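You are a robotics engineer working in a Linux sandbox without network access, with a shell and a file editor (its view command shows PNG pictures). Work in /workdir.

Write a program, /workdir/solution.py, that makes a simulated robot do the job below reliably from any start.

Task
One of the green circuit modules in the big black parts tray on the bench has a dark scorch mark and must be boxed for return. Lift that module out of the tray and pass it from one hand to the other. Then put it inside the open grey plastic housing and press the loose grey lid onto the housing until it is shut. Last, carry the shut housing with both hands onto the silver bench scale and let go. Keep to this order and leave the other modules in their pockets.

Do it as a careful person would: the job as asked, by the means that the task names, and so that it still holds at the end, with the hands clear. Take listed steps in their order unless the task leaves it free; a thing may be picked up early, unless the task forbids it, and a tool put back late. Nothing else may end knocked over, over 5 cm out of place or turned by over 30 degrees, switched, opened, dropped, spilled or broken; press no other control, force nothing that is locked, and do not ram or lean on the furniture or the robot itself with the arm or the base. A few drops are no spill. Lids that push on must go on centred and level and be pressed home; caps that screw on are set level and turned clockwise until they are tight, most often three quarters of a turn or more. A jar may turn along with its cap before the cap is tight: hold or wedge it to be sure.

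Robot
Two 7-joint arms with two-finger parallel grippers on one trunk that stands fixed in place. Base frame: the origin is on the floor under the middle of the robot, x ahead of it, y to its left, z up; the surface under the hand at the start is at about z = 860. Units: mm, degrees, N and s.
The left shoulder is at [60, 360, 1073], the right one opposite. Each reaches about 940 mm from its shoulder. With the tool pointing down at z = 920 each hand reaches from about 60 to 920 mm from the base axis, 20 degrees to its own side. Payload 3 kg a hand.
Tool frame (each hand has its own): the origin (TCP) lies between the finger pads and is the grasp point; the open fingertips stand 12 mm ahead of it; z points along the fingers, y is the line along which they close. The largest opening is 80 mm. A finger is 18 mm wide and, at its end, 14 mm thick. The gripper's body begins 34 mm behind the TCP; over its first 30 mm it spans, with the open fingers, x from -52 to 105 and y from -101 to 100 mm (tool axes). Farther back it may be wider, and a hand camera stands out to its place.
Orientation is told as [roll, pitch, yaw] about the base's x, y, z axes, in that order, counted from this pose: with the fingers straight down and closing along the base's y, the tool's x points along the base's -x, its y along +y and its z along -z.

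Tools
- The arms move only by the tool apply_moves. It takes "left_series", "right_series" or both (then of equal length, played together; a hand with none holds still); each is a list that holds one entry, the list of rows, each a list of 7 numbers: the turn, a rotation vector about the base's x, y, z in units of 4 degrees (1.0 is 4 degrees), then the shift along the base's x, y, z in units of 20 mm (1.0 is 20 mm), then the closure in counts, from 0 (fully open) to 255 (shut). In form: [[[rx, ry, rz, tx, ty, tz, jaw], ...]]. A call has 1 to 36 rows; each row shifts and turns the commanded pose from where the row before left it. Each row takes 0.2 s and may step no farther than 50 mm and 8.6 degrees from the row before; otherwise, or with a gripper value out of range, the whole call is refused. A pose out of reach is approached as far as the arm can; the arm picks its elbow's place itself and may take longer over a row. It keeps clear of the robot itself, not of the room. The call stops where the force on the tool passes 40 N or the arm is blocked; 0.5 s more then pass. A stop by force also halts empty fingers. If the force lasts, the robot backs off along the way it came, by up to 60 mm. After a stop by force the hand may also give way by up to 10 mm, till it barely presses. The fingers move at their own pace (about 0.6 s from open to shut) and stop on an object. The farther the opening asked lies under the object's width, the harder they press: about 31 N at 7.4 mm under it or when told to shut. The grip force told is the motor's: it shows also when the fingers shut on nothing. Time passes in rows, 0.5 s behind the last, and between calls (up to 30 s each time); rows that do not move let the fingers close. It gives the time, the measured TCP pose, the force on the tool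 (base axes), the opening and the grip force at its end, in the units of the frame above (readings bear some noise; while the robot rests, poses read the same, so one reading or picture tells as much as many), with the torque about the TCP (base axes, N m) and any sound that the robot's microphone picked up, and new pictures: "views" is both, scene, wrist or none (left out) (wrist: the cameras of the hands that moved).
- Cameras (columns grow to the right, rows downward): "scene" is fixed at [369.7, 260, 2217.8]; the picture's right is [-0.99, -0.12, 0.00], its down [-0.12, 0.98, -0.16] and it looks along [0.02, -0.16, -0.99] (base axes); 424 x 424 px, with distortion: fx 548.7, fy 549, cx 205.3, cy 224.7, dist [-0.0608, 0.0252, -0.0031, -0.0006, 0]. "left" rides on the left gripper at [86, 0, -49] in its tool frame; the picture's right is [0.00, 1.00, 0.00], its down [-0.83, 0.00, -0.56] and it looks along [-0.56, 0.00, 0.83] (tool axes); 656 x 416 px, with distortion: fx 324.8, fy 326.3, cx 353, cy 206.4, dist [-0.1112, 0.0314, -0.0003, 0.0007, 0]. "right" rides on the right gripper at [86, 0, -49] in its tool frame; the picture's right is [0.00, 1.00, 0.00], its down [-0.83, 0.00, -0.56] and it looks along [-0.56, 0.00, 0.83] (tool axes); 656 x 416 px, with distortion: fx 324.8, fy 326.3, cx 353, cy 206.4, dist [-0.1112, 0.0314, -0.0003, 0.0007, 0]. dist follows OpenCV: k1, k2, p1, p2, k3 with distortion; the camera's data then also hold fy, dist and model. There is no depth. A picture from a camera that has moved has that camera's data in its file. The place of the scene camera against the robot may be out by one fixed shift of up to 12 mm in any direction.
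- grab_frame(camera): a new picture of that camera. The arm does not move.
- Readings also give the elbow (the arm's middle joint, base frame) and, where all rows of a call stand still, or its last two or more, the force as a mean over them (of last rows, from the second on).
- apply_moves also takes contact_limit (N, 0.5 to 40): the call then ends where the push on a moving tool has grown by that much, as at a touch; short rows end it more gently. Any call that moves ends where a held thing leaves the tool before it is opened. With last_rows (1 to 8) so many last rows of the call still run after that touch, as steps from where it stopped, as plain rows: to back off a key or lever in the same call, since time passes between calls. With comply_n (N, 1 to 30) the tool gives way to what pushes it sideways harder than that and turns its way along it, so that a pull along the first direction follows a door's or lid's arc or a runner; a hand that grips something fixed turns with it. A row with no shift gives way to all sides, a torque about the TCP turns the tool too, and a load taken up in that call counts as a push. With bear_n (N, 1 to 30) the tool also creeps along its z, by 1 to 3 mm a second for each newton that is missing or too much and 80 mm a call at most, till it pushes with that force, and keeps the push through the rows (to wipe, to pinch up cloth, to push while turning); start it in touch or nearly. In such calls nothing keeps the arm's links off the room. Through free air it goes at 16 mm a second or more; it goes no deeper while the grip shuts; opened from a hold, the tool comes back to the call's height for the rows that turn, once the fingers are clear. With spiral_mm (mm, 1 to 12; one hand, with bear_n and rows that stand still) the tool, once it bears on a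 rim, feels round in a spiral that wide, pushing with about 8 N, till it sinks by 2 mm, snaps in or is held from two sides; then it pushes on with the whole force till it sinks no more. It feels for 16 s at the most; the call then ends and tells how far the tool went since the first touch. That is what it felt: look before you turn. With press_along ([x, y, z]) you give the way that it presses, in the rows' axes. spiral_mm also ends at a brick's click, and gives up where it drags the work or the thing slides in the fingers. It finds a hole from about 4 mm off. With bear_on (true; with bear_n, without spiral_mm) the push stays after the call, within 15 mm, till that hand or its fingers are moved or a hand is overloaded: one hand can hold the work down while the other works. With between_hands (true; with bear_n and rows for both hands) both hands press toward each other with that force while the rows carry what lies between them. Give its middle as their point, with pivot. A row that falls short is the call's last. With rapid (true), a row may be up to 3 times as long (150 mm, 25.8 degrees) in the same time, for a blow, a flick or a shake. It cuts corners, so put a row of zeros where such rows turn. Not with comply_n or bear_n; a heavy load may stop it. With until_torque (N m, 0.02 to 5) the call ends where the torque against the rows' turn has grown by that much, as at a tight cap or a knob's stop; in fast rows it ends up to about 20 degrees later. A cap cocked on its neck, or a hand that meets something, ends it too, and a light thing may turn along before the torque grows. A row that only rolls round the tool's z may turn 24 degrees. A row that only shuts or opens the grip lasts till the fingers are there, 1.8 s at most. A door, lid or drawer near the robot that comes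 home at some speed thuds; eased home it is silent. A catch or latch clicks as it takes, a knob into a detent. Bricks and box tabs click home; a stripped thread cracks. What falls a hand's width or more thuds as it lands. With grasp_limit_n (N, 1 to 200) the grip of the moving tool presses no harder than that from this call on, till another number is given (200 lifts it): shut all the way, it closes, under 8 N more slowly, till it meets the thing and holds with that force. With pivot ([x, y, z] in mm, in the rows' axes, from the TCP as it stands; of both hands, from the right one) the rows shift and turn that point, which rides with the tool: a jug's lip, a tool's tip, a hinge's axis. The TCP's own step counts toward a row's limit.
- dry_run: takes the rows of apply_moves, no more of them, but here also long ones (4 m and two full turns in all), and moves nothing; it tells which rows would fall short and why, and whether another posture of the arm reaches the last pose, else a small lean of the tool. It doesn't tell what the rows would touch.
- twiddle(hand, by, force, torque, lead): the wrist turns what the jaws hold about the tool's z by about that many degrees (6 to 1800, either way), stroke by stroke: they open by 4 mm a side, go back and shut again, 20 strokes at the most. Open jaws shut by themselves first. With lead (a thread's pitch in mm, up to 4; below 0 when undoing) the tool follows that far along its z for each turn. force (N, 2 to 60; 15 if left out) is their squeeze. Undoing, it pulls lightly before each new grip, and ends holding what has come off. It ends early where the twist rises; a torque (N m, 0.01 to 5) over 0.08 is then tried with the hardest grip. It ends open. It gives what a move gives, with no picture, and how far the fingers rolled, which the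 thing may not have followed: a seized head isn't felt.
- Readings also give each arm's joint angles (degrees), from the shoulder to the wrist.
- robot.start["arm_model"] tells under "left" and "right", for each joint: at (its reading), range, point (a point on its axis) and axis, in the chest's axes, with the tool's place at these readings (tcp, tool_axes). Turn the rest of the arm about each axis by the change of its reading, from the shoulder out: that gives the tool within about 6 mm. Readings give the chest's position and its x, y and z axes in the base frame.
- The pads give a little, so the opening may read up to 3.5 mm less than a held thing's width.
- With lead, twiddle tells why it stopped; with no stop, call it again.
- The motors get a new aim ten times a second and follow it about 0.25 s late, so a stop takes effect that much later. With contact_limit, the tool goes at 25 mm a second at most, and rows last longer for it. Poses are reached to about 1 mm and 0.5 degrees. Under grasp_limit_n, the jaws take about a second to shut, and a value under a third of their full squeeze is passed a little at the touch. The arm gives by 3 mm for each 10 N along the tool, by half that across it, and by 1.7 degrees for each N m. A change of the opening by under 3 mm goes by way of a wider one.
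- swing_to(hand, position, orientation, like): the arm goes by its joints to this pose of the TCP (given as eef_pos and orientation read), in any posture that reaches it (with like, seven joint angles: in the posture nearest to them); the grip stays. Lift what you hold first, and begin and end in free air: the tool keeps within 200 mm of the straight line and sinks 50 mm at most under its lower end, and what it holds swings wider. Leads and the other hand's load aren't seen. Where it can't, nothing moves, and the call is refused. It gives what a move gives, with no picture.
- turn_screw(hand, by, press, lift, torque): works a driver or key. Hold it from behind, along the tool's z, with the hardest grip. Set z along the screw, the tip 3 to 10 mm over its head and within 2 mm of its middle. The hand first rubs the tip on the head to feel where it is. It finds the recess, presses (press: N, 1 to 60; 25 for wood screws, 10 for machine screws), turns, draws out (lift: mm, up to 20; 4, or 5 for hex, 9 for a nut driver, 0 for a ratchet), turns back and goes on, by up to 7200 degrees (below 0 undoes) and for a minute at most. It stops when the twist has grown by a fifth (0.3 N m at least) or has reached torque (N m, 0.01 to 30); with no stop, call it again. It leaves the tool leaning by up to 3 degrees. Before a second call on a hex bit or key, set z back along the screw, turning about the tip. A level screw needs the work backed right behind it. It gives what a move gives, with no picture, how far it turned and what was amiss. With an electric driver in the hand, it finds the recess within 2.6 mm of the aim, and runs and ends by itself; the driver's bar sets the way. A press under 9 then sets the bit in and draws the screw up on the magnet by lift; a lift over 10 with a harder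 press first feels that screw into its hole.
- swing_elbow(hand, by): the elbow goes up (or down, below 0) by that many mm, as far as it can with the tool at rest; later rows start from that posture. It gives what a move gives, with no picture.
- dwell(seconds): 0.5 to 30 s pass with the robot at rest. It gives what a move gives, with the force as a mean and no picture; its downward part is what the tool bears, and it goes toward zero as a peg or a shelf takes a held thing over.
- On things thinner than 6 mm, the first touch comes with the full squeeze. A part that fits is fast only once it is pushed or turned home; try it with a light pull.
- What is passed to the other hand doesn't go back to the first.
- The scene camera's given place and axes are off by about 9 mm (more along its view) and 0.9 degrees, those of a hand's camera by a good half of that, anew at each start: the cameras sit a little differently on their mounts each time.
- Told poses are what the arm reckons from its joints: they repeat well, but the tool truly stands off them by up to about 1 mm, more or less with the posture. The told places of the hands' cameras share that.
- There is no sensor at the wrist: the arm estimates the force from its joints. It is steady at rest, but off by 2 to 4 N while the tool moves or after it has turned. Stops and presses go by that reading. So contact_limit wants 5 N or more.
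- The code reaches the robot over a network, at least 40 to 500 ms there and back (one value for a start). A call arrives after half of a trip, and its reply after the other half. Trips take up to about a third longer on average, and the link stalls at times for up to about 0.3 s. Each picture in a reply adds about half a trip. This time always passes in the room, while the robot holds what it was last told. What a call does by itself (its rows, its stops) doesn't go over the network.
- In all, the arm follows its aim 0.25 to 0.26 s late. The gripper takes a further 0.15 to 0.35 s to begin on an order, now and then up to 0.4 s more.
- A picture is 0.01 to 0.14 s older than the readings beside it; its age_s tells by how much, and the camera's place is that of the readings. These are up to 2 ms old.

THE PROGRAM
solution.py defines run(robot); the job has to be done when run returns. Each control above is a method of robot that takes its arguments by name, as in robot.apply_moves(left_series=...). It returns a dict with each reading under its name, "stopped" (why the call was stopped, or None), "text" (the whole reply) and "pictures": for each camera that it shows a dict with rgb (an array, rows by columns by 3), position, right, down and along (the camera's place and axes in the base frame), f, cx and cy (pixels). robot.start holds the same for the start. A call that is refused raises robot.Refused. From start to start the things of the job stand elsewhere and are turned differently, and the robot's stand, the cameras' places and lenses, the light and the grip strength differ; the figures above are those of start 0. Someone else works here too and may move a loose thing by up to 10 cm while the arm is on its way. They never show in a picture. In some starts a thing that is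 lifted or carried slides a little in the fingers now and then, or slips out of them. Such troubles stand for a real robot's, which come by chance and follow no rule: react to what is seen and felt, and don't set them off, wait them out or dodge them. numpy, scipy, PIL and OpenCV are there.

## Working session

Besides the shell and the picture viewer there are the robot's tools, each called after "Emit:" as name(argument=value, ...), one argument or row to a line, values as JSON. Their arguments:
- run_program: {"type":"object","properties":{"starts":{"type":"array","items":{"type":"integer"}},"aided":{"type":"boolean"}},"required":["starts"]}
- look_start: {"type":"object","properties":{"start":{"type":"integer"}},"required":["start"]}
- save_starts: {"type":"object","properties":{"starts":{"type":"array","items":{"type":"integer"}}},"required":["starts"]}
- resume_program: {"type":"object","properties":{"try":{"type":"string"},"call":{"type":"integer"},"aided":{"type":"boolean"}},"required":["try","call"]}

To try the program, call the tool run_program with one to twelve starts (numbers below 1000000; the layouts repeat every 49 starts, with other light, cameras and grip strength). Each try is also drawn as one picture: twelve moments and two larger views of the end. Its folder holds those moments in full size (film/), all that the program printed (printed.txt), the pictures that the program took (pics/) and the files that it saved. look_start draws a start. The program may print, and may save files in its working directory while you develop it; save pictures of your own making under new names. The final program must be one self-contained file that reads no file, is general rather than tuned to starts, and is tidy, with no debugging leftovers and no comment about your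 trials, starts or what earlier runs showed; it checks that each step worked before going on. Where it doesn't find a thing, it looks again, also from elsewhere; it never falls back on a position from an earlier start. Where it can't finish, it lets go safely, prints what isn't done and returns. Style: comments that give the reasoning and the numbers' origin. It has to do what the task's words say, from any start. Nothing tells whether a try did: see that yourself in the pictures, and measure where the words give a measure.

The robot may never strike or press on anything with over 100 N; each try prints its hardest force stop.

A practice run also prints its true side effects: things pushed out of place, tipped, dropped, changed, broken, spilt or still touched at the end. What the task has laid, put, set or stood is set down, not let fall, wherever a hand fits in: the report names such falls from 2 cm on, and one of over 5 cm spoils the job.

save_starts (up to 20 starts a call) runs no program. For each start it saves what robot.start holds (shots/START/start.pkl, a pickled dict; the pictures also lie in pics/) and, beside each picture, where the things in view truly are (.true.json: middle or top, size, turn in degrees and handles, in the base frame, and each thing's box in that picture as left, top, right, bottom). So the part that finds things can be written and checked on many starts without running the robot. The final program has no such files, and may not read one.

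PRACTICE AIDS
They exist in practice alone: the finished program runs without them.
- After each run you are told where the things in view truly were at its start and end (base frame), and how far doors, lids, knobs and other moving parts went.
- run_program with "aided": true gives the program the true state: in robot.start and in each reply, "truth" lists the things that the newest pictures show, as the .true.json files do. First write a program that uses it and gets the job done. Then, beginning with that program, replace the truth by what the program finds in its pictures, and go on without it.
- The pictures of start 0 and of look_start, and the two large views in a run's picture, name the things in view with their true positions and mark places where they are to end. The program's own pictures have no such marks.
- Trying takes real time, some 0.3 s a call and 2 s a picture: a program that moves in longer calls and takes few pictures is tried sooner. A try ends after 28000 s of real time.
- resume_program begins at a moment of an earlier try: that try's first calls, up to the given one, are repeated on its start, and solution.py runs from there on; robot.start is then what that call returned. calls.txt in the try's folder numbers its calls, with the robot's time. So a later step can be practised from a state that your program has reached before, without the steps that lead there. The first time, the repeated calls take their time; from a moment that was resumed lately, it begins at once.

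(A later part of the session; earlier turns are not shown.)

```bash
cd /workdir && cat src/p1_geo.py src/p2_arms.py
```

```text
"""Box the scorched module, shut the housing and carry it onto the bench scale.

Lengths are in mm and angles in degrees. Poses are 4x4 matrices in the base frame.
"""
import itertools
import re
from collections import namedtuple
from contextlib import suppress

import cv2
import numpy as np
import scipy.fft
from scipy.ndimage import gaussian_filter, gaussian_filter1d, map_coordinates
from scipy.optimize import least_squares
from scipy.spatial.transform import Rotation

LEFT, RIGHT = 'left', 'right'
HANDS = (LEFT, RIGHT)
OTHER = {LEFT: RIGHT, RIGHT: LEFT}
BENCH = 860.0


class Setback(Exception):
    """A step did not go as planned; the job looks afresh and goes on from what it sees."""


class FellShort(Setback):
    """An arm could not quite reach a pose."""


# ---------------------------------------------------------------- poses

inv = np.linalg.inv
DOWN = np.diag([-1.0, 1.0, -1.0, 1.0])      # the tool at orientation [0, 0, 0]


def frame(x=0.0, y=0.0, z=0.0, yaw=0.0, pitch=0.0, roll=0.0):
    pose = np.eye(4)
    pose[:3, :3] = Rotation.from_euler('xyz', [roll, pitch, yaw], degrees=True).as_matrix()
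    pose[:3, 3] = x, y, z
    return pose


def twist(step):
    """The pose of a shift and a rotation vector, six numbers."""
    pose = np.eye(4)
    pose[:3, :3] = Rotation.from_rotvec(step[3:], degrees=True).as_matrix()
    pose[:3, 3] = step[:3]
    return pose


def untwist(pose):
    return np.r_[pose[:3, 3], Rotation.from_matrix(pose[:3, :3]).as_rotvec(degrees=True)]


def apart(one, other):
    """Distance and angle between two poses."""
    step = untwist(inv(one) @ other)
    return np.linalg.norm(step[:3]), np.linalg.norm(step[3:])


def tip(x, y, z, yaw=0.0, pitch=0.0):
    """The tool with the middle of its fingertips (12 ahead of the TCP) at x, y, z.

    At yaw 0 the camera is on the -x side; a positive pitch raises it.
    """
    return frame(x, y, z, yaw, pitch) @ DOWN @ frame(z=-12)


def up(pose, height):
    return frame(z=height) @ pose


def carry(pose, points):
    """Points given in a frame, or in each of several, told in that frame's parent."""
    return points @ np.swapaxes(pose[..., :3, :3], -1, -2) + pose[..., None, :3, 3]


def wrap(angle):
    return (angle + 180) % 360 - 180


def yaw_of(pose):
    return np.degrees(np.arctan2(pose[1, 0], pose[0, 0]))


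def tilt_of(pose):
    return np.degrees(np.arccos(np.clip(pose[2, 2], -1, 1)))


def level(pose):
    return frame(*pose[:3, 3], yaw_of(pose))


def facing(pose, other):
    """The pose or its half turn, whichever is nearer the other: the open housing looks alike in both."""
    return pose if pose[:3, 0] @ other[:3, 0] > 0 else pose @ frame(yaw=180)


def way_between(start, end, bow=0.0):
    """Level poses from one to another, on a line that bows out along x by so much."""
    turn = wrap(yaw_of(end) - yaw_of(start))
    return np.array([frame(*start[:3, 3] + share * (end[:3, 3] - start[:3, 3])
                           + (bow * np.sin(np.pi * share), 0, 0), yaw_of(start) + share * turn)
                     for share in np.linspace(0, 1, 9)])


# ---------------------------------------------------------------- the parts and how they are held
# Sizes are those of the parts themselves. Each frame lies under the middle of its part, the
# lid's on top of it. The module's connector and the lid's window are both on the +y side.

HOUSING = np.array([51.0, 64.0, 38.0])      # half width, half length, height
LID = np.array([55.0, 68.0, 10.0])
SCALE = np.array([85.0, 110.0, 18.0])
FLOOR = 4.0                                 # the housing's floor
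SHUT = 41.5                                 # top of the shut lid: the walls and its plate
TARE_BUTTON = np.array([55.0, -85.5, 18.0])
TRAY_HEIGHT, TESTER_HEIGHT, STAND_HEIGHT = 105.0, 73.0, 48.0
TRAVEL = BENCH + TRAY_HEIGHT + 25           # what is higher than this passes over all on the bench

Grip = namedtuple('Grip', 'pose opening width')     # tool in the part's frame, jaws open, jaws shut

# The connector (44 x 16, top at 30) is all that stands out of a pocket (17 deep). Holding its -x
# end and leaning that way leaves the notched side of the board free for the other hand.
CONNECTOR = Grip(tip(-28, 43, 20, 0, -14), 30, 15.6)
# The board is 86 x 112, but only 74 across from its notch: the one span that the jaws can take.
NOTCH = Grip(tip(28, -18.5, 4, 180, -17), 80, 73.5)
# One finger in the lid's window, the other on its edge. The camera is raised clear of the tray.
WINDOW = Grip(tip(33.5, 45.6, -5, -90, 18), 56, 43.0)
# Upright grips by which a part that has slipped out can be moved to where those above have room:
# across or along the connector; from the lid's window to its side or its end, or spread in the window.
SPARE_GRIPS = {name: [Grip(tip(x, y, z, yaw + half), opening, width)
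                      for x, y, z, yaw, opening, width in grips for half in (0, 180)]
               for name, grips in (('module', [(-15, 43, 19, 0, 30, 15.6), (-15.6, 43, 19, 90, 60, 44.0)]),
                                   ('lid', [(33.5, 44.5, -6, 90, 56, 43.0), (-15, 62.2, -6, 0, 22, 11.5),
                                            (-16, 44.3, -5.5, 90, 10, 25.0)]))}

# A finger (14 thick) does not fit in the 4.5 gap between module and wall. So the module goes in
# +y edge first, tilted just so far that the finger on its -y edge stays over the wall. With the
# low edge at y = 52, the tilted connector and the high edge both clear the walls by about 3.
SEAT = frame(-41.5, 53, FLOOR) @ twist([0, 0, 0, -13.5, -7.5, 0]) @ frame(43, -56, 0)


# ---------------------------------------------------------------- room for the arms

SHOULDER = {LEFT: np.array([60.0, 360.0, 1073.0]), RIGHT: np.array([60.0, -360.0, 1073.0])}
# An obstacle: a rectangle, grown all round by a radius, that stands up to a z in the base frame.
Box = namedtuple('Box', 'pose half_x half_y radius top')


def hand_points(opening):
    """Points on the hull of the gripper, in the tool frame."""
    def swept(profile, ys):
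        return [(x, y, z) for x, z in profile for y in ys]
    pad = opening / 2
    points = swept([(-9, 12), (9, 12), (-9, -5), (9, -5)], (-pad - 14, -pad, pad, pad + 14))
    points += swept([(-11, -23), (11, -23)], (-pad - 25, pad + 25))
    points += swept([(s * x, z) for s in (-1, 1) for x, z in ((17, -34), (27, -55), (32, -80))],
                    np.linspace(-101, 101, 9))                                   # body
    points += swept([(-52, -45), (-52, -83)], (-17, 17))                         # block at its back
    points += swept([(90, -47), (72, -56), (110, -70), (90, -83)], (-25, 0, 25))  # camera
    points += [(50 * np.cos(a), 50 * np.sin(a), z)
               for a in np.arange(8) * np.pi / 4 for z in (-105, -170)]          # wrist
    return np.array(points, float)


def lowest(pose, opening=80):
    return carry(pose, hand_points(opening))[:, 2].min()


def outline(half_x, half_y, z=0.0):
    """Points round a rectangle, about 25 apart."""
    xs, ys = (np.linspace(-half, half, int(half / 12) + 2) for half in (half_x, half_y))
    return np.array([(x, y, z) for x in xs for y in ys if abs(x) == half_x or abs(y) == half_y])


def outside(excess):
    """Signed distance from a box, given by how much each coordinate exceeds the box's."""
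    return np.linalg.norm(np.maximum(excess, 0), axis=-1) + np.minimum(excess.max(-1), 0)


def clearance(poses, points, boxes):
    """For each pose, the least distance from the points that it carries to any of the boxes.

    Heights are known twice as well as places on the bench, so a gap overhead counts double.
    """
    least = np.full(np.shape(poses)[:-2], 200.0)
    for box in boxes:
        local = carry(inv(box.pose) @ poses, points)
        out = np.abs(local[..., :2]) - (box.half_x, box.half_y)
        out = np.stack([outside(out) - box.radius, 2 * (local[..., 2] + box.pose[2, 3] - box.top)], -1)
        least = np.minimum(least, outside(out).min(-1))
    return least


def wrist_of(hand, poses):
    """The last joint's place and the wrist's middle (207 behind the TCP, then 88 aside)."""
    along = poses[..., :3, 2]
    joint = poses[..., :3, 3] - 207 * along
    aside = SHOULDER[hand] - joint
    aside -= (aside * along).sum(-1, keepdims=True) * along
    return joint, joint + 88 * aside / np.linalg.norm(aside, axis=-1, keepdims=True)


def in_reach(hand, poses):
    """Whether the arm can take these poses in its natural posture, elbow up.

    Stretched, shoulder and wrist are 719 apart. The last joint ranges from -209 to 119, which
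    leaves a gap of 16 to each side of 135; 20 more allow for where the arm puts its elbow.
    """
    joint, wrist = wrist_of(hand, poses)
    stretch = np.linalg.norm(wrist - SHOULDER[hand], axis=-1)
    x, y = ((poses[..., :3, axis] * (wrist - joint)).sum(-1) for axis in (0, 1))
    roll = np.degrees(np.arctan2(y, x)) * (1 if hand == LEFT else -1)
    return (stretch > 200) & (stretch < 708) & (np.abs(wrap(roll - 135)) > 36)


def room(hand, poses, opening, boxes):
    """The gripper's clearance at these poses; far below zero where the arm cannot get there."""
    # The robot holds a hand off the other shoulder and the upper arm that rises from it.
    boxes = [*boxes, Box(frame(*SHOULDER[OTHER[hand]]), 0, 0, 150, 2000)]
    return np.where(in_reach(hand, poses), clearance(poses, hand_points(opening), boxes), -200.0)


# ---------------------------------------------------------------- moving the arms

def split(hand, pose):
    """An orientation as a lean (rotation vector) and a yaw that lies in the last joint's range."""
    along = pose[:3, 2]
    axis = np.cross([0, 0, -1], along)
    sine = np.linalg.norm(axis)
    lean = axis / max(sine, 1e-9) * np.degrees(np.arctan2(sine, -along[2]))
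    bearing = pose[:2, 3] - SHOULDER[hand][:2]
    middle = np.degrees(np.arctan2(bearing[1], bearing[0])) + (-45 if hand == LEFT else 45)
    yaw = yaw_of(twist([0, 0, 0, *-lean]) @ pose @ DOWN)
    return np.r_[lean, middle + wrap(yaw - middle)]


def join(place, angles):
    return twist([*place, *angles[:3]]) @ frame(yaw=angles[3]) @ DOWN


class Arms:
    """Turns poses into rows, and keeps the latest readings."""

    def __init__(self, robot):
        self.robot = robot
        self.now = robot.start
        self.jaw = {hand: 0 for hand in HANDS}
        self.sound = None   # the last that was heard of the lid: 'snap' as it shuts, 'pop' as it opens

    def pose(self, hand):
        roll, pitch, yaw = self.now[hand + '_orientation']
        return frame(*self.now[hand + '_eef_pos'], yaw, pitch, roll) @ DOWN

    def width(self, hand):
        return self.now[hand + '_gripper_width']

    def listen(self, reply):
        for sound in re.findall('snap|pop', reply['text'].partition('heard:')[2].partition('\n')[0]):
            self.sound = sound
        return reply

    def rows(self, ways, step):
        """Rows through each hand's poses, at most step mm and 7.5 degrees (of 8.6 allowed) each.

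        Down among the things it is 8 mm at most: a stop comes 0.25 s late, and the 10 mm that are
        then still to come add 33 N to the 40 at which the robot stops.
        """
        rows = {hand: [] for hand in ways}
        for leg in range(len(next(iter(ways.values()))) - 1):
            ends = {hand: [np.r_[pose[:3, 3], split(hand, pose)] for pose in way[leg:leg + 2]]
                    for hand, way in ways.items()}
            pace = min(step, 8) if any(lowest(way[leg + 1]) < TRAVEL - 5 for way in ways.values()) else step
            count = int(np.ceil(max(max(np.linalg.norm((b - a)[:3]) / pace,
                                        (np.linalg.norm((b - a)[3:6]) + abs((b - a)[6])) / 7.5)
                                    for a, b in ends.values())))
            for hand, (a, b) in ends.items():
                poses = [join(point[:3], point[3:]) for point in np.linspace(a, b, count + 1)]
                for before, after in zip(poses, poses[1:]):
                    turn = untwist(after @ inv(before))[3:]
                    shift = after[:3, 3] - before[:3, 3]
                    rows[hand].append([*(turn / 4).tolist(), *(shift / 20).tolist(), self.jaw[hand]])
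        return rows

    def play(self, rows, **options):
        """Plays rows, 36 to a call, and tells why the robot stopped early, if it did."""
        for first in range(0, len(next(iter(rows.values()))), 36):
            series = {hand + '_series': [rows[hand][first:first + 36]] for hand in rows}
            self.now = self.listen(self.robot.apply_moves(**series, **options))
            if self.now['stopped']:
                return self.now['stopped']
        return None

    def move(self, ways, step=40):
        """Takes each hand through its poses, where nothing is to be met."""
        stopped = self.play(self.rows({hand: [self.pose(hand), *ways[hand]] for hand in ways}, step))
        if stopped:
            raise Setback(f'a move was stopped ({stopped})')
        for hand, way in ways.items():
            distance, angle = apart(self.pose(hand), way[-1])
            if distance > 8 or angle > 4:
                raise FellShort(f'the {hand} hand fell short by {distance:.0f} mm')

    def feel(self, ways, limit=6, step=2.5):
        """Goes through the poses till a touch, and returns how many mm were left to go.

        A stop comes 0.25 s late, which at 2.5 a row is 3 mm, or some 10 N more.
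        """
        self.play(self.rows({hand: [self.pose(hand), *ways[hand]] for hand in ways}, step),
                  contact_limit=limit)
        return max(apart(self.pose(hand), way[-1])[0] for hand, way in ways.items())

    def wound(self, hand):
        """The arm picks its own elbow, and over many moves its third joint can wind up to a stop."""
        return abs(self.now[hand + '_joint angles'][2])

    def unwind(self, hand):
        """Swings a parked arm back to the posture with the elbow on top and that joint at zero."""
        if self.wound(hand) > 25:
            self.now = self.listen(self.robot.swing_to(
                hand=hand, position=list(self.now[hand + '_eef_pos']),
                orientation=list(self.now[hand + '_orientation']), like=[-23, -28, 0, 141, 0, 68, -23]))

    def jaws(self, openings, squeeze=200):
        """Sets the openings (0: shut and squeeze). The fingers need up to 0.75 + 0.6 s for it."""
        for hand, opening in openings.items():
            self.jaw[hand] = round(255 * (1 - opening / 80))
        self.play({hand: [[0] * 6 + [self.jaw[hand]]] * 6 for hand in openings}, grasp_limit_n=squeeze)
```

```bash
cd /workdir && cat src/p3_sight.py
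```

```text
# ---------------------------------------------------------------- what the parts look like

# Points on a part's edges, the edges' directions there, the blocks (two corners each) that may
# hide them, and the height of the face by which the part is searched for.
Model = namedtuple('Model', 'points tangents blocks face')


def polygon(corners, z, rounding=2.0):
    """Points 3 apart along the sides, short of the corners, each with its side's direction."""
    rows = []
    for a, b in zip(np.array(corners, float), np.roll(corners, -1, 0)):
        length = np.linalg.norm(b - a)
        along = (b - a) / length
        rows += [(*a + s * along, z, *along, 0)
                 for s in np.linspace(rounding, length - rounding, int((length - 2 * rounding) / 3) + 1)]
    return rows


def rectangle(x0, x1, y0, y1, z, rounding=2.0):
    return polygon([(x0, y0), (x1, y0), (x1, y1), (x0, y1)], z, rounding)


def border(half_x, half_y, z, rounding=2.0):
    return rectangle(-half_x, half_x, -half_y, half_y, z, rounding)


def circle(x, y, radius, z):
    return [(x + radius * np.cos(a), y + radius * np.sin(a), z, -np.sin(a), np.cos(a), 0)
            for a in np.arange(16) * np.pi / 8]


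def posts(corners, *heights):
    return [(x, y, z, 0, 0, 1) for x, y in corners for z in heights]


def solid(*blocks):
    """Blocks given as x0, x1, y0, y1, z0, z1."""
    return np.array(blocks, float).reshape(-1, 3, 2).swapaxes(1, 2)


def model(edges, blocks, face):
    edges = np.array(edges, float)
    return Model(edges[:, :3], edges[:, 3:], solid(*blocks), face)


def lid_model(top, edges=(), blocks=()):
    """Plate (3 thick), skirt, window and label."""
    window = (-43.2, 11, 32.3, 56.2)
    round_window = ((-54.5, 54.5, -67.5, 32.3), (-54.5, 54.5, 56.2, 67.5),
                    (-54.5, -43.2, 0, 60), (11, 54.5, 0, 60))
    return model([*border(54.5, 67.5, top), *border(55, 68, top - 10, 5), *rectangle(*window, top),
                  *rectangle(*window, top - 3), *rectangle(4, 44.4, -64.5, -46.1, top), *edges],
                 [*((*sides, top - 10, top) for sides in round_window), *blocks], top)


def module_model(edges):
    """The board, the coil on it, and further edges."""
    return model([*polygon(BOARD, 10), *circle(-26, -26, 10, 16), *edges],
                 [(-43, 43, -56, 18, 0, 10), (-43, 11, -56, 56, 0, 10), (-33, -19, -33, -19, 10, 16),
                  *((*sides, 10, top) for *sides, top in COMPONENTS)], 10)


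BOARD = [(-43, -56), (43, -56), (43, 18), (11, 18), (11, 56), (-43, 56)]
# Sides and top of the connector, the shielding can, the white block and the large chip.
COMPONENTS = [(-38.6, 7.3, 34.3, 52, 30), (19, 37.8, -47.6, -25.8, 14.8),
              (19.7, 32.8, -3.6, 7.3, 14.8), (-23.1, -1, 4.2, 20.2, 13.2)]
MODELS = {
    'housing': model(border(50.6, 63.5, 38, 7) + border(47.5, 60.4, 38, 5) + border(50.6, 63.5, 0, 7),
                     [(-50.6, -47.5, -63.5, 63.5, 0, 38), (47.5, 50.6, -63.5, 63.5, 0, 38),
                      (-50.6, 50.6, -63.5, -60.4, 0, 38), (-50.6, 50.6, 60.4, 63.5, 0, 38),
                      (-50.6, 50.6, -63.5, 63.5, 0, FLOOR)], 38),
    'lid': lid_model(0),
    'shut housing': lid_model(SHUT, border(50.6, 63.5, 0, 7), [(-50.6, 50.6, -63.5, 63.5, 0, 38)]),
    'scale': model(border(83.4, 108.4, 18.5, 18) + rectangle(-30, 30, -98, -74, 18.5)       # plate, display
                   + circle(*TARE_BUTTON[:2], 9, 18.5), [(-83.4, 83.4, -108.4, 108.4, 0, 18.5)], 18.5),
    'module': module_model([row for top in COMPONENTS for row in rectangle(*top)]
                           + rectangle(-36.5, 5.2, 36.1, 49.9, 30) + circle(-26, -26, 7.4, 16.3)),
    # From the hand that holds it, the module is seen nearly edge-on: its sides tell the most.
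    'module side': module_model(polygon(BOARD, 0) + polygon(BOARD, 8.4) + circle(-26, -26, 10, 10)
                                + posts(BOARD, *np.linspace(1.5, 7, 9)))}
# A finger in the tool frame, counted from its pad's face: the end, and the shank that slants out.
FINGER = solid((-9, 9, 0, 15, -6, 12), (-10, 10, 6, 25, -20, -3), (-11, 11, 12, 40, -34, -18))


def hidden(points, eye, blocks):
    """Which points have one of the blocks between them and the eye."""
    rays = (eye - points)[:, None]
    rays = np.where(np.abs(rays) < 1e-6, 1e-6, rays)
    # The blocks are taken a little small, so that they do not hide their own edges.
    low, high = ((blocks[:, side] + inset - points[:, None]) / rays for side, inset in ((0, 0.3), (1, -0.3)))
    enter, leave = np.minimum(low, high).max(-1), np.maximum(low, high).min(-1)
    return ((enter < leave) & (leave > 0) & (enter < 1)).any(1)


# ---------------------------------------------------------------- pictures

class Shot:
    """A hand camera's picture, with the parts of it that the fingers cover."""

    def __init__(self, picture, tool, opening, mount):
        self.rgb = picture['rgb'].astype(np.float32)
        self.told = frame(*picture['position'])
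        axes = np.column_stack([picture['right'], picture['down'], picture['along']])
        self.told[:3, :3] = Rotation.from_matrix(axes).as_matrix()
        self.focus = np.array([picture['f'], picture['fy']])
        self.middle = np.array([picture['cx'], picture['cy']])
        self.distortion = picture['dist']
        self.fingers = [tool @ frame(yaw=half) @ frame(y=opening / 2) for half in (0, 180)]
        self.aim(mount)

    def aim(self, mount):
        """Sets how far the camera truly sits off its told place, if that is known yet."""
        self.pose, self.doubt = (self.told, 8.0) if mount is None else (self.told @ mount, 1.5)
        self.in_the_way = []
        self.free = np.ones(self.rgb.shape[:2], np.float32)
        for finger in self.fingers:
            self.cover(finger, FINGER)

    def project(self, points):
        """Pixels of points in the base frame; far outside the picture for those behind it."""
        local = carry(inv(self.pose), points)
        x, y = (np.clip(local[..., i] / np.maximum(local[..., 2], 1), -2, 2) for i in (0, 1))
        k1, k2, p1, p2, k3 = self.distortion
        r2 = x * x + y * y
        gain = 1 + r2 * (k1 + r2 * (k2 + r2 * k3)) + 2 * p1 * y + 2 * p2 * x
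        return np.stack([x * gain + p2 * r2, y * gain + p1 * r2], -1) * self.focus + self.middle

    def cover(self, pose, blocks):
        """Notes something that stands in front of what is looked for."""
        self.in_the_way.append((pose, blocks))
        for block in blocks:
            corners = self.project(carry(pose, np.array(list(itertools.product(*block.T)))))
            cv2.fillConvexPoly(self.free, cv2.convexHull(corners.astype(np.int32)), 0)

    def sees(self, points, pose, blocks):
        """Which of a part's points are in the picture, and not behind itself or anything else."""
        pixels = self.project(carry(pose, points))
        seen = ((pixels > 3) & (pixels < np.array(self.free.shape[::-1]) - 4)).all(1)
        for place, solid_ in [(pose, blocks), *self.in_the_way]:
            seen &= ~hidden(carry(inv(place) @ pose, points), (inv(place) @ self.pose)[:3, 3], solid_)
        return seen

    def colours(self, pixels):
        return cv2.remap(self.rgb, pixels.astype(np.float32), None, cv2.INTER_LINEAR,
                         borderMode=cv2.BORDER_REPLICATE)

    def plan_view(self, xs, ys, z):
        """What lies at this height, drawn as from straight above: colours, and where it is seen."""
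        pixels = self.project(np.stack(np.broadcast_arrays(xs[:, None], ys, z), -1)).astype(np.float32)
        return self.colours(pixels), cv2.remap(self.free, pixels, None, cv2.INTER_LINEAR) > 0.99

    def patch(self, model, pose, x0, x1, y0, y1):
        """Colours at those points of a patch of a part's face that are in view, 2 apart."""
        points = np.array([(x, y, model.face + 0.5)
                           for x in np.arange(x0, x1 + 1, 2) for y in np.arange(y0, y1 + 1, 2)])
        return self.colours(self.project(carry(pose, points))[None])[0, self.sees(points, pose, model.blocks)]


def bench_colour(shot, below=np.inf):
    """The bench is neutral and light, and fills most of a picture from above."""
    colours = shot.rgb[(shot.free > 0) & (shot.rgb.max(-1) < below)]
    low, high = np.percentile(colours[:, 1], (60, 90))
    return np.median(colours[(colours[:, 1] >= low) & (colours[:, 1] <= high)], 0)


class Camera:
    """A hand's camera. Its colour cast is taken from its first picture, which is of the bench."""

    def __init__(self, arms, hand):
        self.arms, self.hand = arms, hand
        self.mount = self.cast = None

    def shot(self):
        picture = self.arms.listen(self.arms.robot.grab_frame(camera=self.hand))['pictures'][self.hand]
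        shot = Shot(picture, self.arms.pose(self.hand), self.arms.width(self.hand), self.mount)
        if self.cast is None:
            self.cast = bench_colour(shot, below=250)       # what is clipped has lost its colour
        shot.rgb *= self.cast[1] / self.cast
        return shot


def greenish(colours):
    """A board has 12 % less blue than green, the bench as much and the tray 8 % more.

    What glares till it is clipped may be of any colour.
    """
    red, green, blue = np.moveaxis(colours, -1, 0)
    return (blue < 0.945 * green) & (blue > 0.7 * green) & (red < 1.04 * green) & (green > 50) | (green > 245)


# ---------------------------------------------------------------- finding and measuring a part

FAINT = 0.015       # change of brightness per pixel, as a share, at which an edge counts half
# Support for a pose. Chance edges give up to 0.3, and the best look-alike in a picture about 0.5;
# glare and shadow leave the true pose between 0.5 and 0.85.
SLIGHT, FAIR, GOOD, CERTAIN = 0.3, 0.4, 0.5, 0.64


def edge_field(colours, seen):
    """Thin edges as complex numbers, the direction doubled: both flanks count alike, texture cancels."""
    dx, dy = np.gradient(np.log(cv2.GaussianBlur(colours.mean(-1), (0, 0), 0.8) + 15))
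    slope = (dx + 1j * dy) * cv2.erode(seen.astype(np.uint8), np.ones((5, 5)))
    size = np.abs(slope)
    across = np.array([dx, dy]) / (size + 1e-9)
    crest = size >= np.maximum(*(map_coordinates(size, np.indices(size.shape) + way * across, order=1)
                                 for way in (-1, 1)))
    return gaussian_filter(crest * slope ** 2 / (size ** 2 + FAINT ** 2), 1.2)


def candidates(model, shot, z):
    """Level poses at this z, best first, whose face lies along the edges of the picture.

    One FFT per yaw scores every place, on cells of 3 mm. Each quarter turn keeps its own peaks,
    since a rectangle scores fairly well when turned by that much.
    """
    distance = (z + model.face - shot.pose[2, 3]) / shot.pose[2, 2]
    xs, ys = (shot.pose[i, 3] + distance * shot.pose[i, 2] + np.arange(-distance, distance, 1.5) for i in (0, 1))
    colours, seen = shot.plan_view(xs, ys, z + model.face)
    field = edge_field(colours, seen)[::2, ::2].astype(np.complex64)
    shape = [scipy.fft.next_fast_len(size + 47) for size in field.shape]    # room for the largest part
    spectrum = scipy.fft.fft2(field, shape)
    on_face = model.points[:, 2] == model.face
    places, tangents = (v[on_face, 0] + 1j * v[on_face, 1] for v in (model.points, model.tangents))

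    def scores(yaw):
        turn = np.exp(1j * np.radians(yaw))
        template = np.zeros(shape, np.complex64)
        cells = -places * turn / 3
        np.add.at(template, (np.rint(cells.real).astype(int), np.rint(cells.imag).astype(int)),
                  -np.conj(tangents * turn) ** 2)
        return scipy.fft.ifft2(spectrum * scipy.fft.fft2(template)).real[:len(field), :len(field.T)]
    peaks = []
    for yaws in np.arange(-45, 315, 3).reshape(4, -1):
        maps = np.array([scores(yaw) for yaw in yaws])
        best = maps.max(0) * seen[::2, ::2]
        peaks += [(best[i, j], xs[2 * i], ys[2 * j], z, yaws[maps[:, i, j].argmax()])
                  for i, j in np.argwhere((best == cv2.dilate(best, np.ones((11, 11)))) & (best > 0))]
    return (frame(*peak[1:]) for peak in sorted(peaks, reverse=True))


def clues(model, pose, shot, slack):
    """Looks across each visible point of the model for edges nearby that run the same way.

    Returns, per point: its edge's direction, how a small twist of the part moves it across that
    (pixels per mm or degree), and the offsets (pixels) and strengths (0 to 1) of the five best edges.
    """
    places = carry(pose, model.points)
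    pixels = shot.project(places)
    ahead = shot.project(places + 0.1 * model.tangents @ pose[:3, :3].T) - pixels
    per_mm = shot.focus[0] / np.maximum(carry(inv(shot.pose), places)[:, 2], 1)
    length = np.linalg.norm(ahead, axis=1)
    keep = shot.sees(model.points, pose, model.blocks) & (length > 0.025 * per_mm)      # not end-on
    if not keep.any():
        return [np.zeros((0, size)) for size in (3, 6, 5, 5)]
    # The models are good to a few tenths of a mm, so no step needs to be finer than half a mm.
    step = np.maximum(per_mm[keep] / 2, 1)[:, None]
    pixels, along = pixels[keep], ahead[keep] / length[keep, None] * step
    across = along[:, ::-1] * (1, -1)
    nudges = np.array([twist(nudge) for nudge in np.eye(6) * 0.1])
    rates = ((shot.project(carry(pose @ nudges, model.points[keep])) - pixels) * across).sum(-1).T / 0.1 / step ** 2
    reach = np.clip(2.5 * np.linalg.norm(rates * slack, axis=1), 4, 60)[:, None]
    offsets = np.arange(-np.ceil(reach.max()) - 2, np.ceil(reach.max()) + 2.1, 0.5)
    lines = pixels[:, None] + offsets[:, None] * across[:, None]
    strips = np.array([shot.colours(lines + shift * along[:, None]) for shift in range(-3, 4)])
    strips = gaussian_filter1d(strips, 1.2, axis=2)
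    profiles = strips.mean(0)
    light = np.linalg.norm(profiles, axis=-1) + 25
    slopes = np.linalg.norm(np.gradient(profiles, 0.5, axis=1), axis=-1) / light
    unevenness = np.linalg.norm(strips.std(0), axis=-1) / light      # along the edge
    before, here, after = slopes[:, :-2], slopes[:, 1:-1], slopes[:, 2:]
    peak = (here > before) & (here >= after) & (np.abs(offsets[1:-1]) < reach)
    strengths = peak * here ** 2 / (here ** 2 + FAINT ** 2 + (1.5 * unevenness[:, 1:-1]) ** 2)
    offsets = offsets[1:-1] + 0.25 * (after - before) / np.maximum(2 * here - before - after, 1e-6)
    best = np.argsort(-strengths * np.exp(-0.5 * (offsets / reach) ** 2), axis=1)[:, :5]
    return model.tangents[keep], rates, *(np.take_along_axis(values, best, 1) for values in (offsets, strengths))


def fit(model, guess, shots, slack):
    """The pose near the guess whose edges lie on those of the pictures, and what share of them does.

    Slack tells how far off the guess may be, in mm and degrees about the part's own axes. A rim
    has two edges close together, and a plain descent may settle on the wrong one. So each round
    sets out from many scattered poses and keeps the best, with a narrower window each time.
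    """
    slack, pose = np.array(slack, float), guess
    prior = np.diag(slack ** -2.0)
    noise = np.random.default_rng(0).standard_normal((120, 6))
    noise[0] = 0
    for scatter, windows in ((25, (8, 5, 3, 2)), (5, (3, 2, 1.4, 1)), (2, (1.4, 1, 0.8)), (0, (0.8, 0.7, 0.7))):
        found = [clues(model, pose, shot, slack if scatter > 2 else slack / 4) for shot in shots]
        tangents, rates, offsets, strengths = (np.concatenate(values) for values in zip(*found))
        if len(rates) < 20:
            return guess, 0.0
        home = untwist(inv(pose) @ guess)
        steps = np.zeros((1, 6))
        if scatter:
            spread = inv(rates.T @ rates / len(rates) / scatter ** 2 + prior)
            steps = noise @ np.linalg.cholesky(spread).T
        for window in windows:
            misses = offsets - (steps @ rates.T)[..., None]
            pulls = strengths * np.exp(-0.5 * (misses / window) ** 2)
            # Neighbouring points share their errors, so eight of them count as one.
            pulls /= (pulls.sum(-1, keepdims=True) + 0.3) * window ** 2 * 8
            normal = np.einsum('mn,ni,nj->mij', pulls.sum(-1), rates, rates, optimize=True) + prior
            right = (pulls * offsets).sum(-1) @ rates + prior @ home
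            steps = np.linalg.solve(normal, right[..., None])[..., 0]
        misses = offsets - (steps @ rates.T)[..., None]
        support = (strengths * np.exp(-0.5 * (misses / max(window, 1)) ** 2)).max(-1)
        best = np.argmax(support.sum(1) / 8 - 0.5 * (((steps - home) / slack) ** 2).sum(1))
        pose = pose @ twist(steps[best])
    # A part that has shifted along one pair of its sides still fits those, so the worse pair counts.
    runs = tangents[:, :2] ** 2
    return pose, (support[best] @ runs / (runs.sum(0) + 3)).min()


def marked(name, pose, shot):
    """Whether the face shows what marks this part out."""
    def tone(*sides, rank=50):
        greens = shot.patch(MODELS[name], pose, *sides)[:, 1]
        return np.percentile(greens, rank) if len(greens) > 8 else np.nan
    if name == 'module':        # green along the edges, and scorched in the middle
        margin = np.concatenate([shot.patch(MODELS[name], pose, *sides)
                                 for sides in ((-34, 32, -54, -50), (18, 34, 11, 15), (-24, 0, 23, 25))])
        return (len(margin) > 20 and greenish(margin).mean() > 0.5
                and tone(-20, 8, -14, -6) < 0.7 * np.median(margin[:, 1]))
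    if name == 'scale':
        # The button is at 0.2 to 0.75 of the plate beside it. Reflections can take the bare plate
        # down to 0.7 as well, so the button must also beat the like place at the other end.
        button = tone(46, 64, -94, -77, rank=15) / tone(35, 43, -95, -75)
        bare = tone(-64, -46, 77, 94, rank=15) / tone(-43, -35, 75, 95)
        return button < min(0.82, 0.9 * np.nan_to_num(bare, nan=0.7))
    if name == 'housing':
        return True
    # The lid has a white label, and is plain where the open housing would show the module.
    face = shot.patch(MODELS[name], pose, -46, 46, -40, 24)[:, 1]
    grey = tone(20, 44, -42, -30)
    return (len(face) > 200 and np.ptp(np.percentile(face, (5, 95))) < 0.9 * np.median(face)
            and tone(30, 43, -63, -48) > min(1.25 * grey, (grey + 255) / 2))


def sightings(name, shot, heights, allowed, least):
    """The poses, best first, at which the picture shows the part with at least this support.

    It is taken to lie flat. Only a part that can lie at several heights can also lie askew.
    """
    model, found = MODELS[name], []
    for z in heights:
        guesses = filter(allowed, candidates(model, shot, z))
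        if name == 'module':    # a sixth of the 1400 points on the board, at the least
            guesses = (guess for guess in guesses if greenish(shot.patch(model, guess, -40, 40, -52, 16)).sum() > 200)
        for guess in itertools.islice(guesses, 12 if name == 'module' else 6):
            pose, support = fit(model, guess, [shot], (4, 4, shot.doubt, 0.7, 0.7, 2.5))
            if len(heights) > 1:
                askew = fit(model, fit(model, guess, [shot], (5, 5, 8, 8, 8, 3))[0], [shot], (3, 3, 4, 3, 3, 2))
                if askew[1] > support + 0.05:
                    pose, support = askew
            if support > least and marked(name, pose, shot):
                if support > CERTAIN:
                    return [pose]
                found.append((support, pose))
    return [pose for _, pose in sorted(found, key=lambda pair: -pair[0])]


def solve_mount(shots, poses):
    """The camera's true place on its mount, from a level thing on the bench as fitted in each shot.

    Returns that, the thing's pose, and the worst misfit in units of a fit's usual error.
    """
    seen = [inv(shot.pose) @ pose for shot, pose in zip(shots, poses)]

    def misfit(values):
        thing = frame(*values[6:8], BENCH, values[8])
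        errors = [untwist(inv(thing) @ shot.told @ twist(values[:6]) @ relative) / (0.5, 0.5, 0.7, 0.3, 0.3, 0.15)
                  for shot, relative in zip(shots, seen)]
        return np.r_[np.ravel(errors), values[:6] / (4, 4, 9, 0.5, 0.5, 0.5)]
    result = least_squares(misfit, [0] * 6 + [*poses[0][:2, 3], yaw_of(poses[0])], loss='soft_l1')
    return twist(result.x[:6]), frame(*result.x[6:8], BENCH, result.x[8]), np.abs(result.fun).max()


def find_mount(shots, housing):
    """A camera sits some 5 mm and half a degree off its told place, and more along its view.

    Seen from all round, the housing must stay in one place and on the bench, which tells that
    error to about 1 mm. From 6 too near or too far, the rim's inner edge passes for its outer one
    on two sides. So the search sets out from several distances, and the best supported end wins.
    """
    model, guesses, ends = MODELS['housing'], [], []
    for shot in shots:
        found = sightings('housing', shot, [BENCH], lambda pose: apart(pose, housing)[0] < 35, FAIR)
        if not found:
            raise Setback('the housing was lost from sight while a camera was being set')
        guesses.append(facing(found[0], housing))
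    for nearer in range(-20, 21, 5):
        poses = []
        for shot, guess in zip(shots, guesses):
            shot.aim(frame(z=nearer))
            sight = (guess @ frame(z=model.face))[:3, 3] - shot.told[:3, 3]
            on_bench = shot.pose[:3, 3] + sight * (BENCH + model.face - shot.pose[2, 3]) / sight[2]
            poses.append(fit(model, frame(*on_bench[:2], BENCH, yaw_of(guess)), [shot], (3, 3, 2.5, 0.7, 0.7, 1))[0])
        for _ in range(2):
            mount, place = solve_mount(shots, poses)[:2]
            for shot in shots:
                shot.aim(mount)
            poses, supports = zip(*(fit(model, place, [shot], (1.5, 1.5, 1.5, 0.5, 0.5, 0.5)) for shot in shots))
        mount, _, misfit = solve_mount(shots, poses)
        ends.append((np.mean(supports) - 0.01 * misfit, misfit, mount))
    support, misfit, mount = max(ends, key=lambda end: end[0])
    if support < GOOD or misfit > 5:
        raise Setback('the views of the housing disagree')
    return mount


def largest_blob(mask):
    """The largest patch of a mask, or an empty mask if all are mere specks."""
    mask = cv2.morphologyEx(mask.astype(np.uint8), cv2.MORPH_OPEN, np.ones((5, 5)))
    _, labels, stats, _ = cv2.connectedComponentsWithStats(mask)
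    areas = np.r_[0, stats[1:, cv2.CC_STAT_AREA]]
    return (labels == areas.argmax()) & (areas.max() > 400)


def furniture(shot):
    """The x of the bench's near edge, and the boxes of tray and tester, which stand square to it.

    None, if the picture does not show them.
    """
    xs, ys = np.arange(50, 1000, 2.0), shot.pose[1, 3] + np.arange(-400, 450, 2.0)
    colours, seen = shot.plan_view(xs, ys, BENCH)
    light = np.median(np.where(seen, colours[..., 1], 0), 1)
    edge = xs[3 + np.argmax((light[6:] - light[:-6]) * light[6:])]      # from dim floor to light bench
    behind = (xs > edge + 100)[:, None]
    # The tray's outline is that of its foot or of its rim, which stands out 19 farther all round.
    front, left = -np.inf, np.inf
    for z, overhang in ((BENCH, 19), (BENCH + TRAY_HEIGHT, 0)):
        colours, seen = shot.plan_view(xs, ys, z)
        _, green, blue = np.moveaxis(cv2.blur(colours, (3, 3)), -1, 0)
        tray = largest_blob(seen & behind & (green < 0.52 * bench_colour(shot)[1])
                            & (blue > 0.97 * green) & (blue < 1.3 * green))
        if not tray.any():
            return None
        front = max(front, np.percentile(xs[tray.argmax(0)[tray.any(0)]], 30) - overhang)
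        left = min(left, np.percentile(ys[::-1][tray[:, ::-1].argmax(1)[tray.any(1)]], 80) + overhang)
    # The tester's blue panel lies 55 up, in a case that is 20 longer and 12 wider.
    colours, seen = shot.plan_view(xs, ys, BENCH + 55)
    rows, columns = np.nonzero(largest_blob(seen & behind & (colours[..., 2] > 1.6 * colours[..., 0] + 10)))
    if not rows.size:
        return None
    near, right = xs[rows.min()] - 20, ys[columns.min()] - 12
    return edge, {'tray': Box(frame(front + 300, left - 400, BENCH), 285, 385, 15, BENCH + TRAY_HEIGHT),
                  'tester': Box(frame(near + 150, right + 130, BENCH), 150, 130, 0, BENCH + TESTER_HEIGHT)}
```

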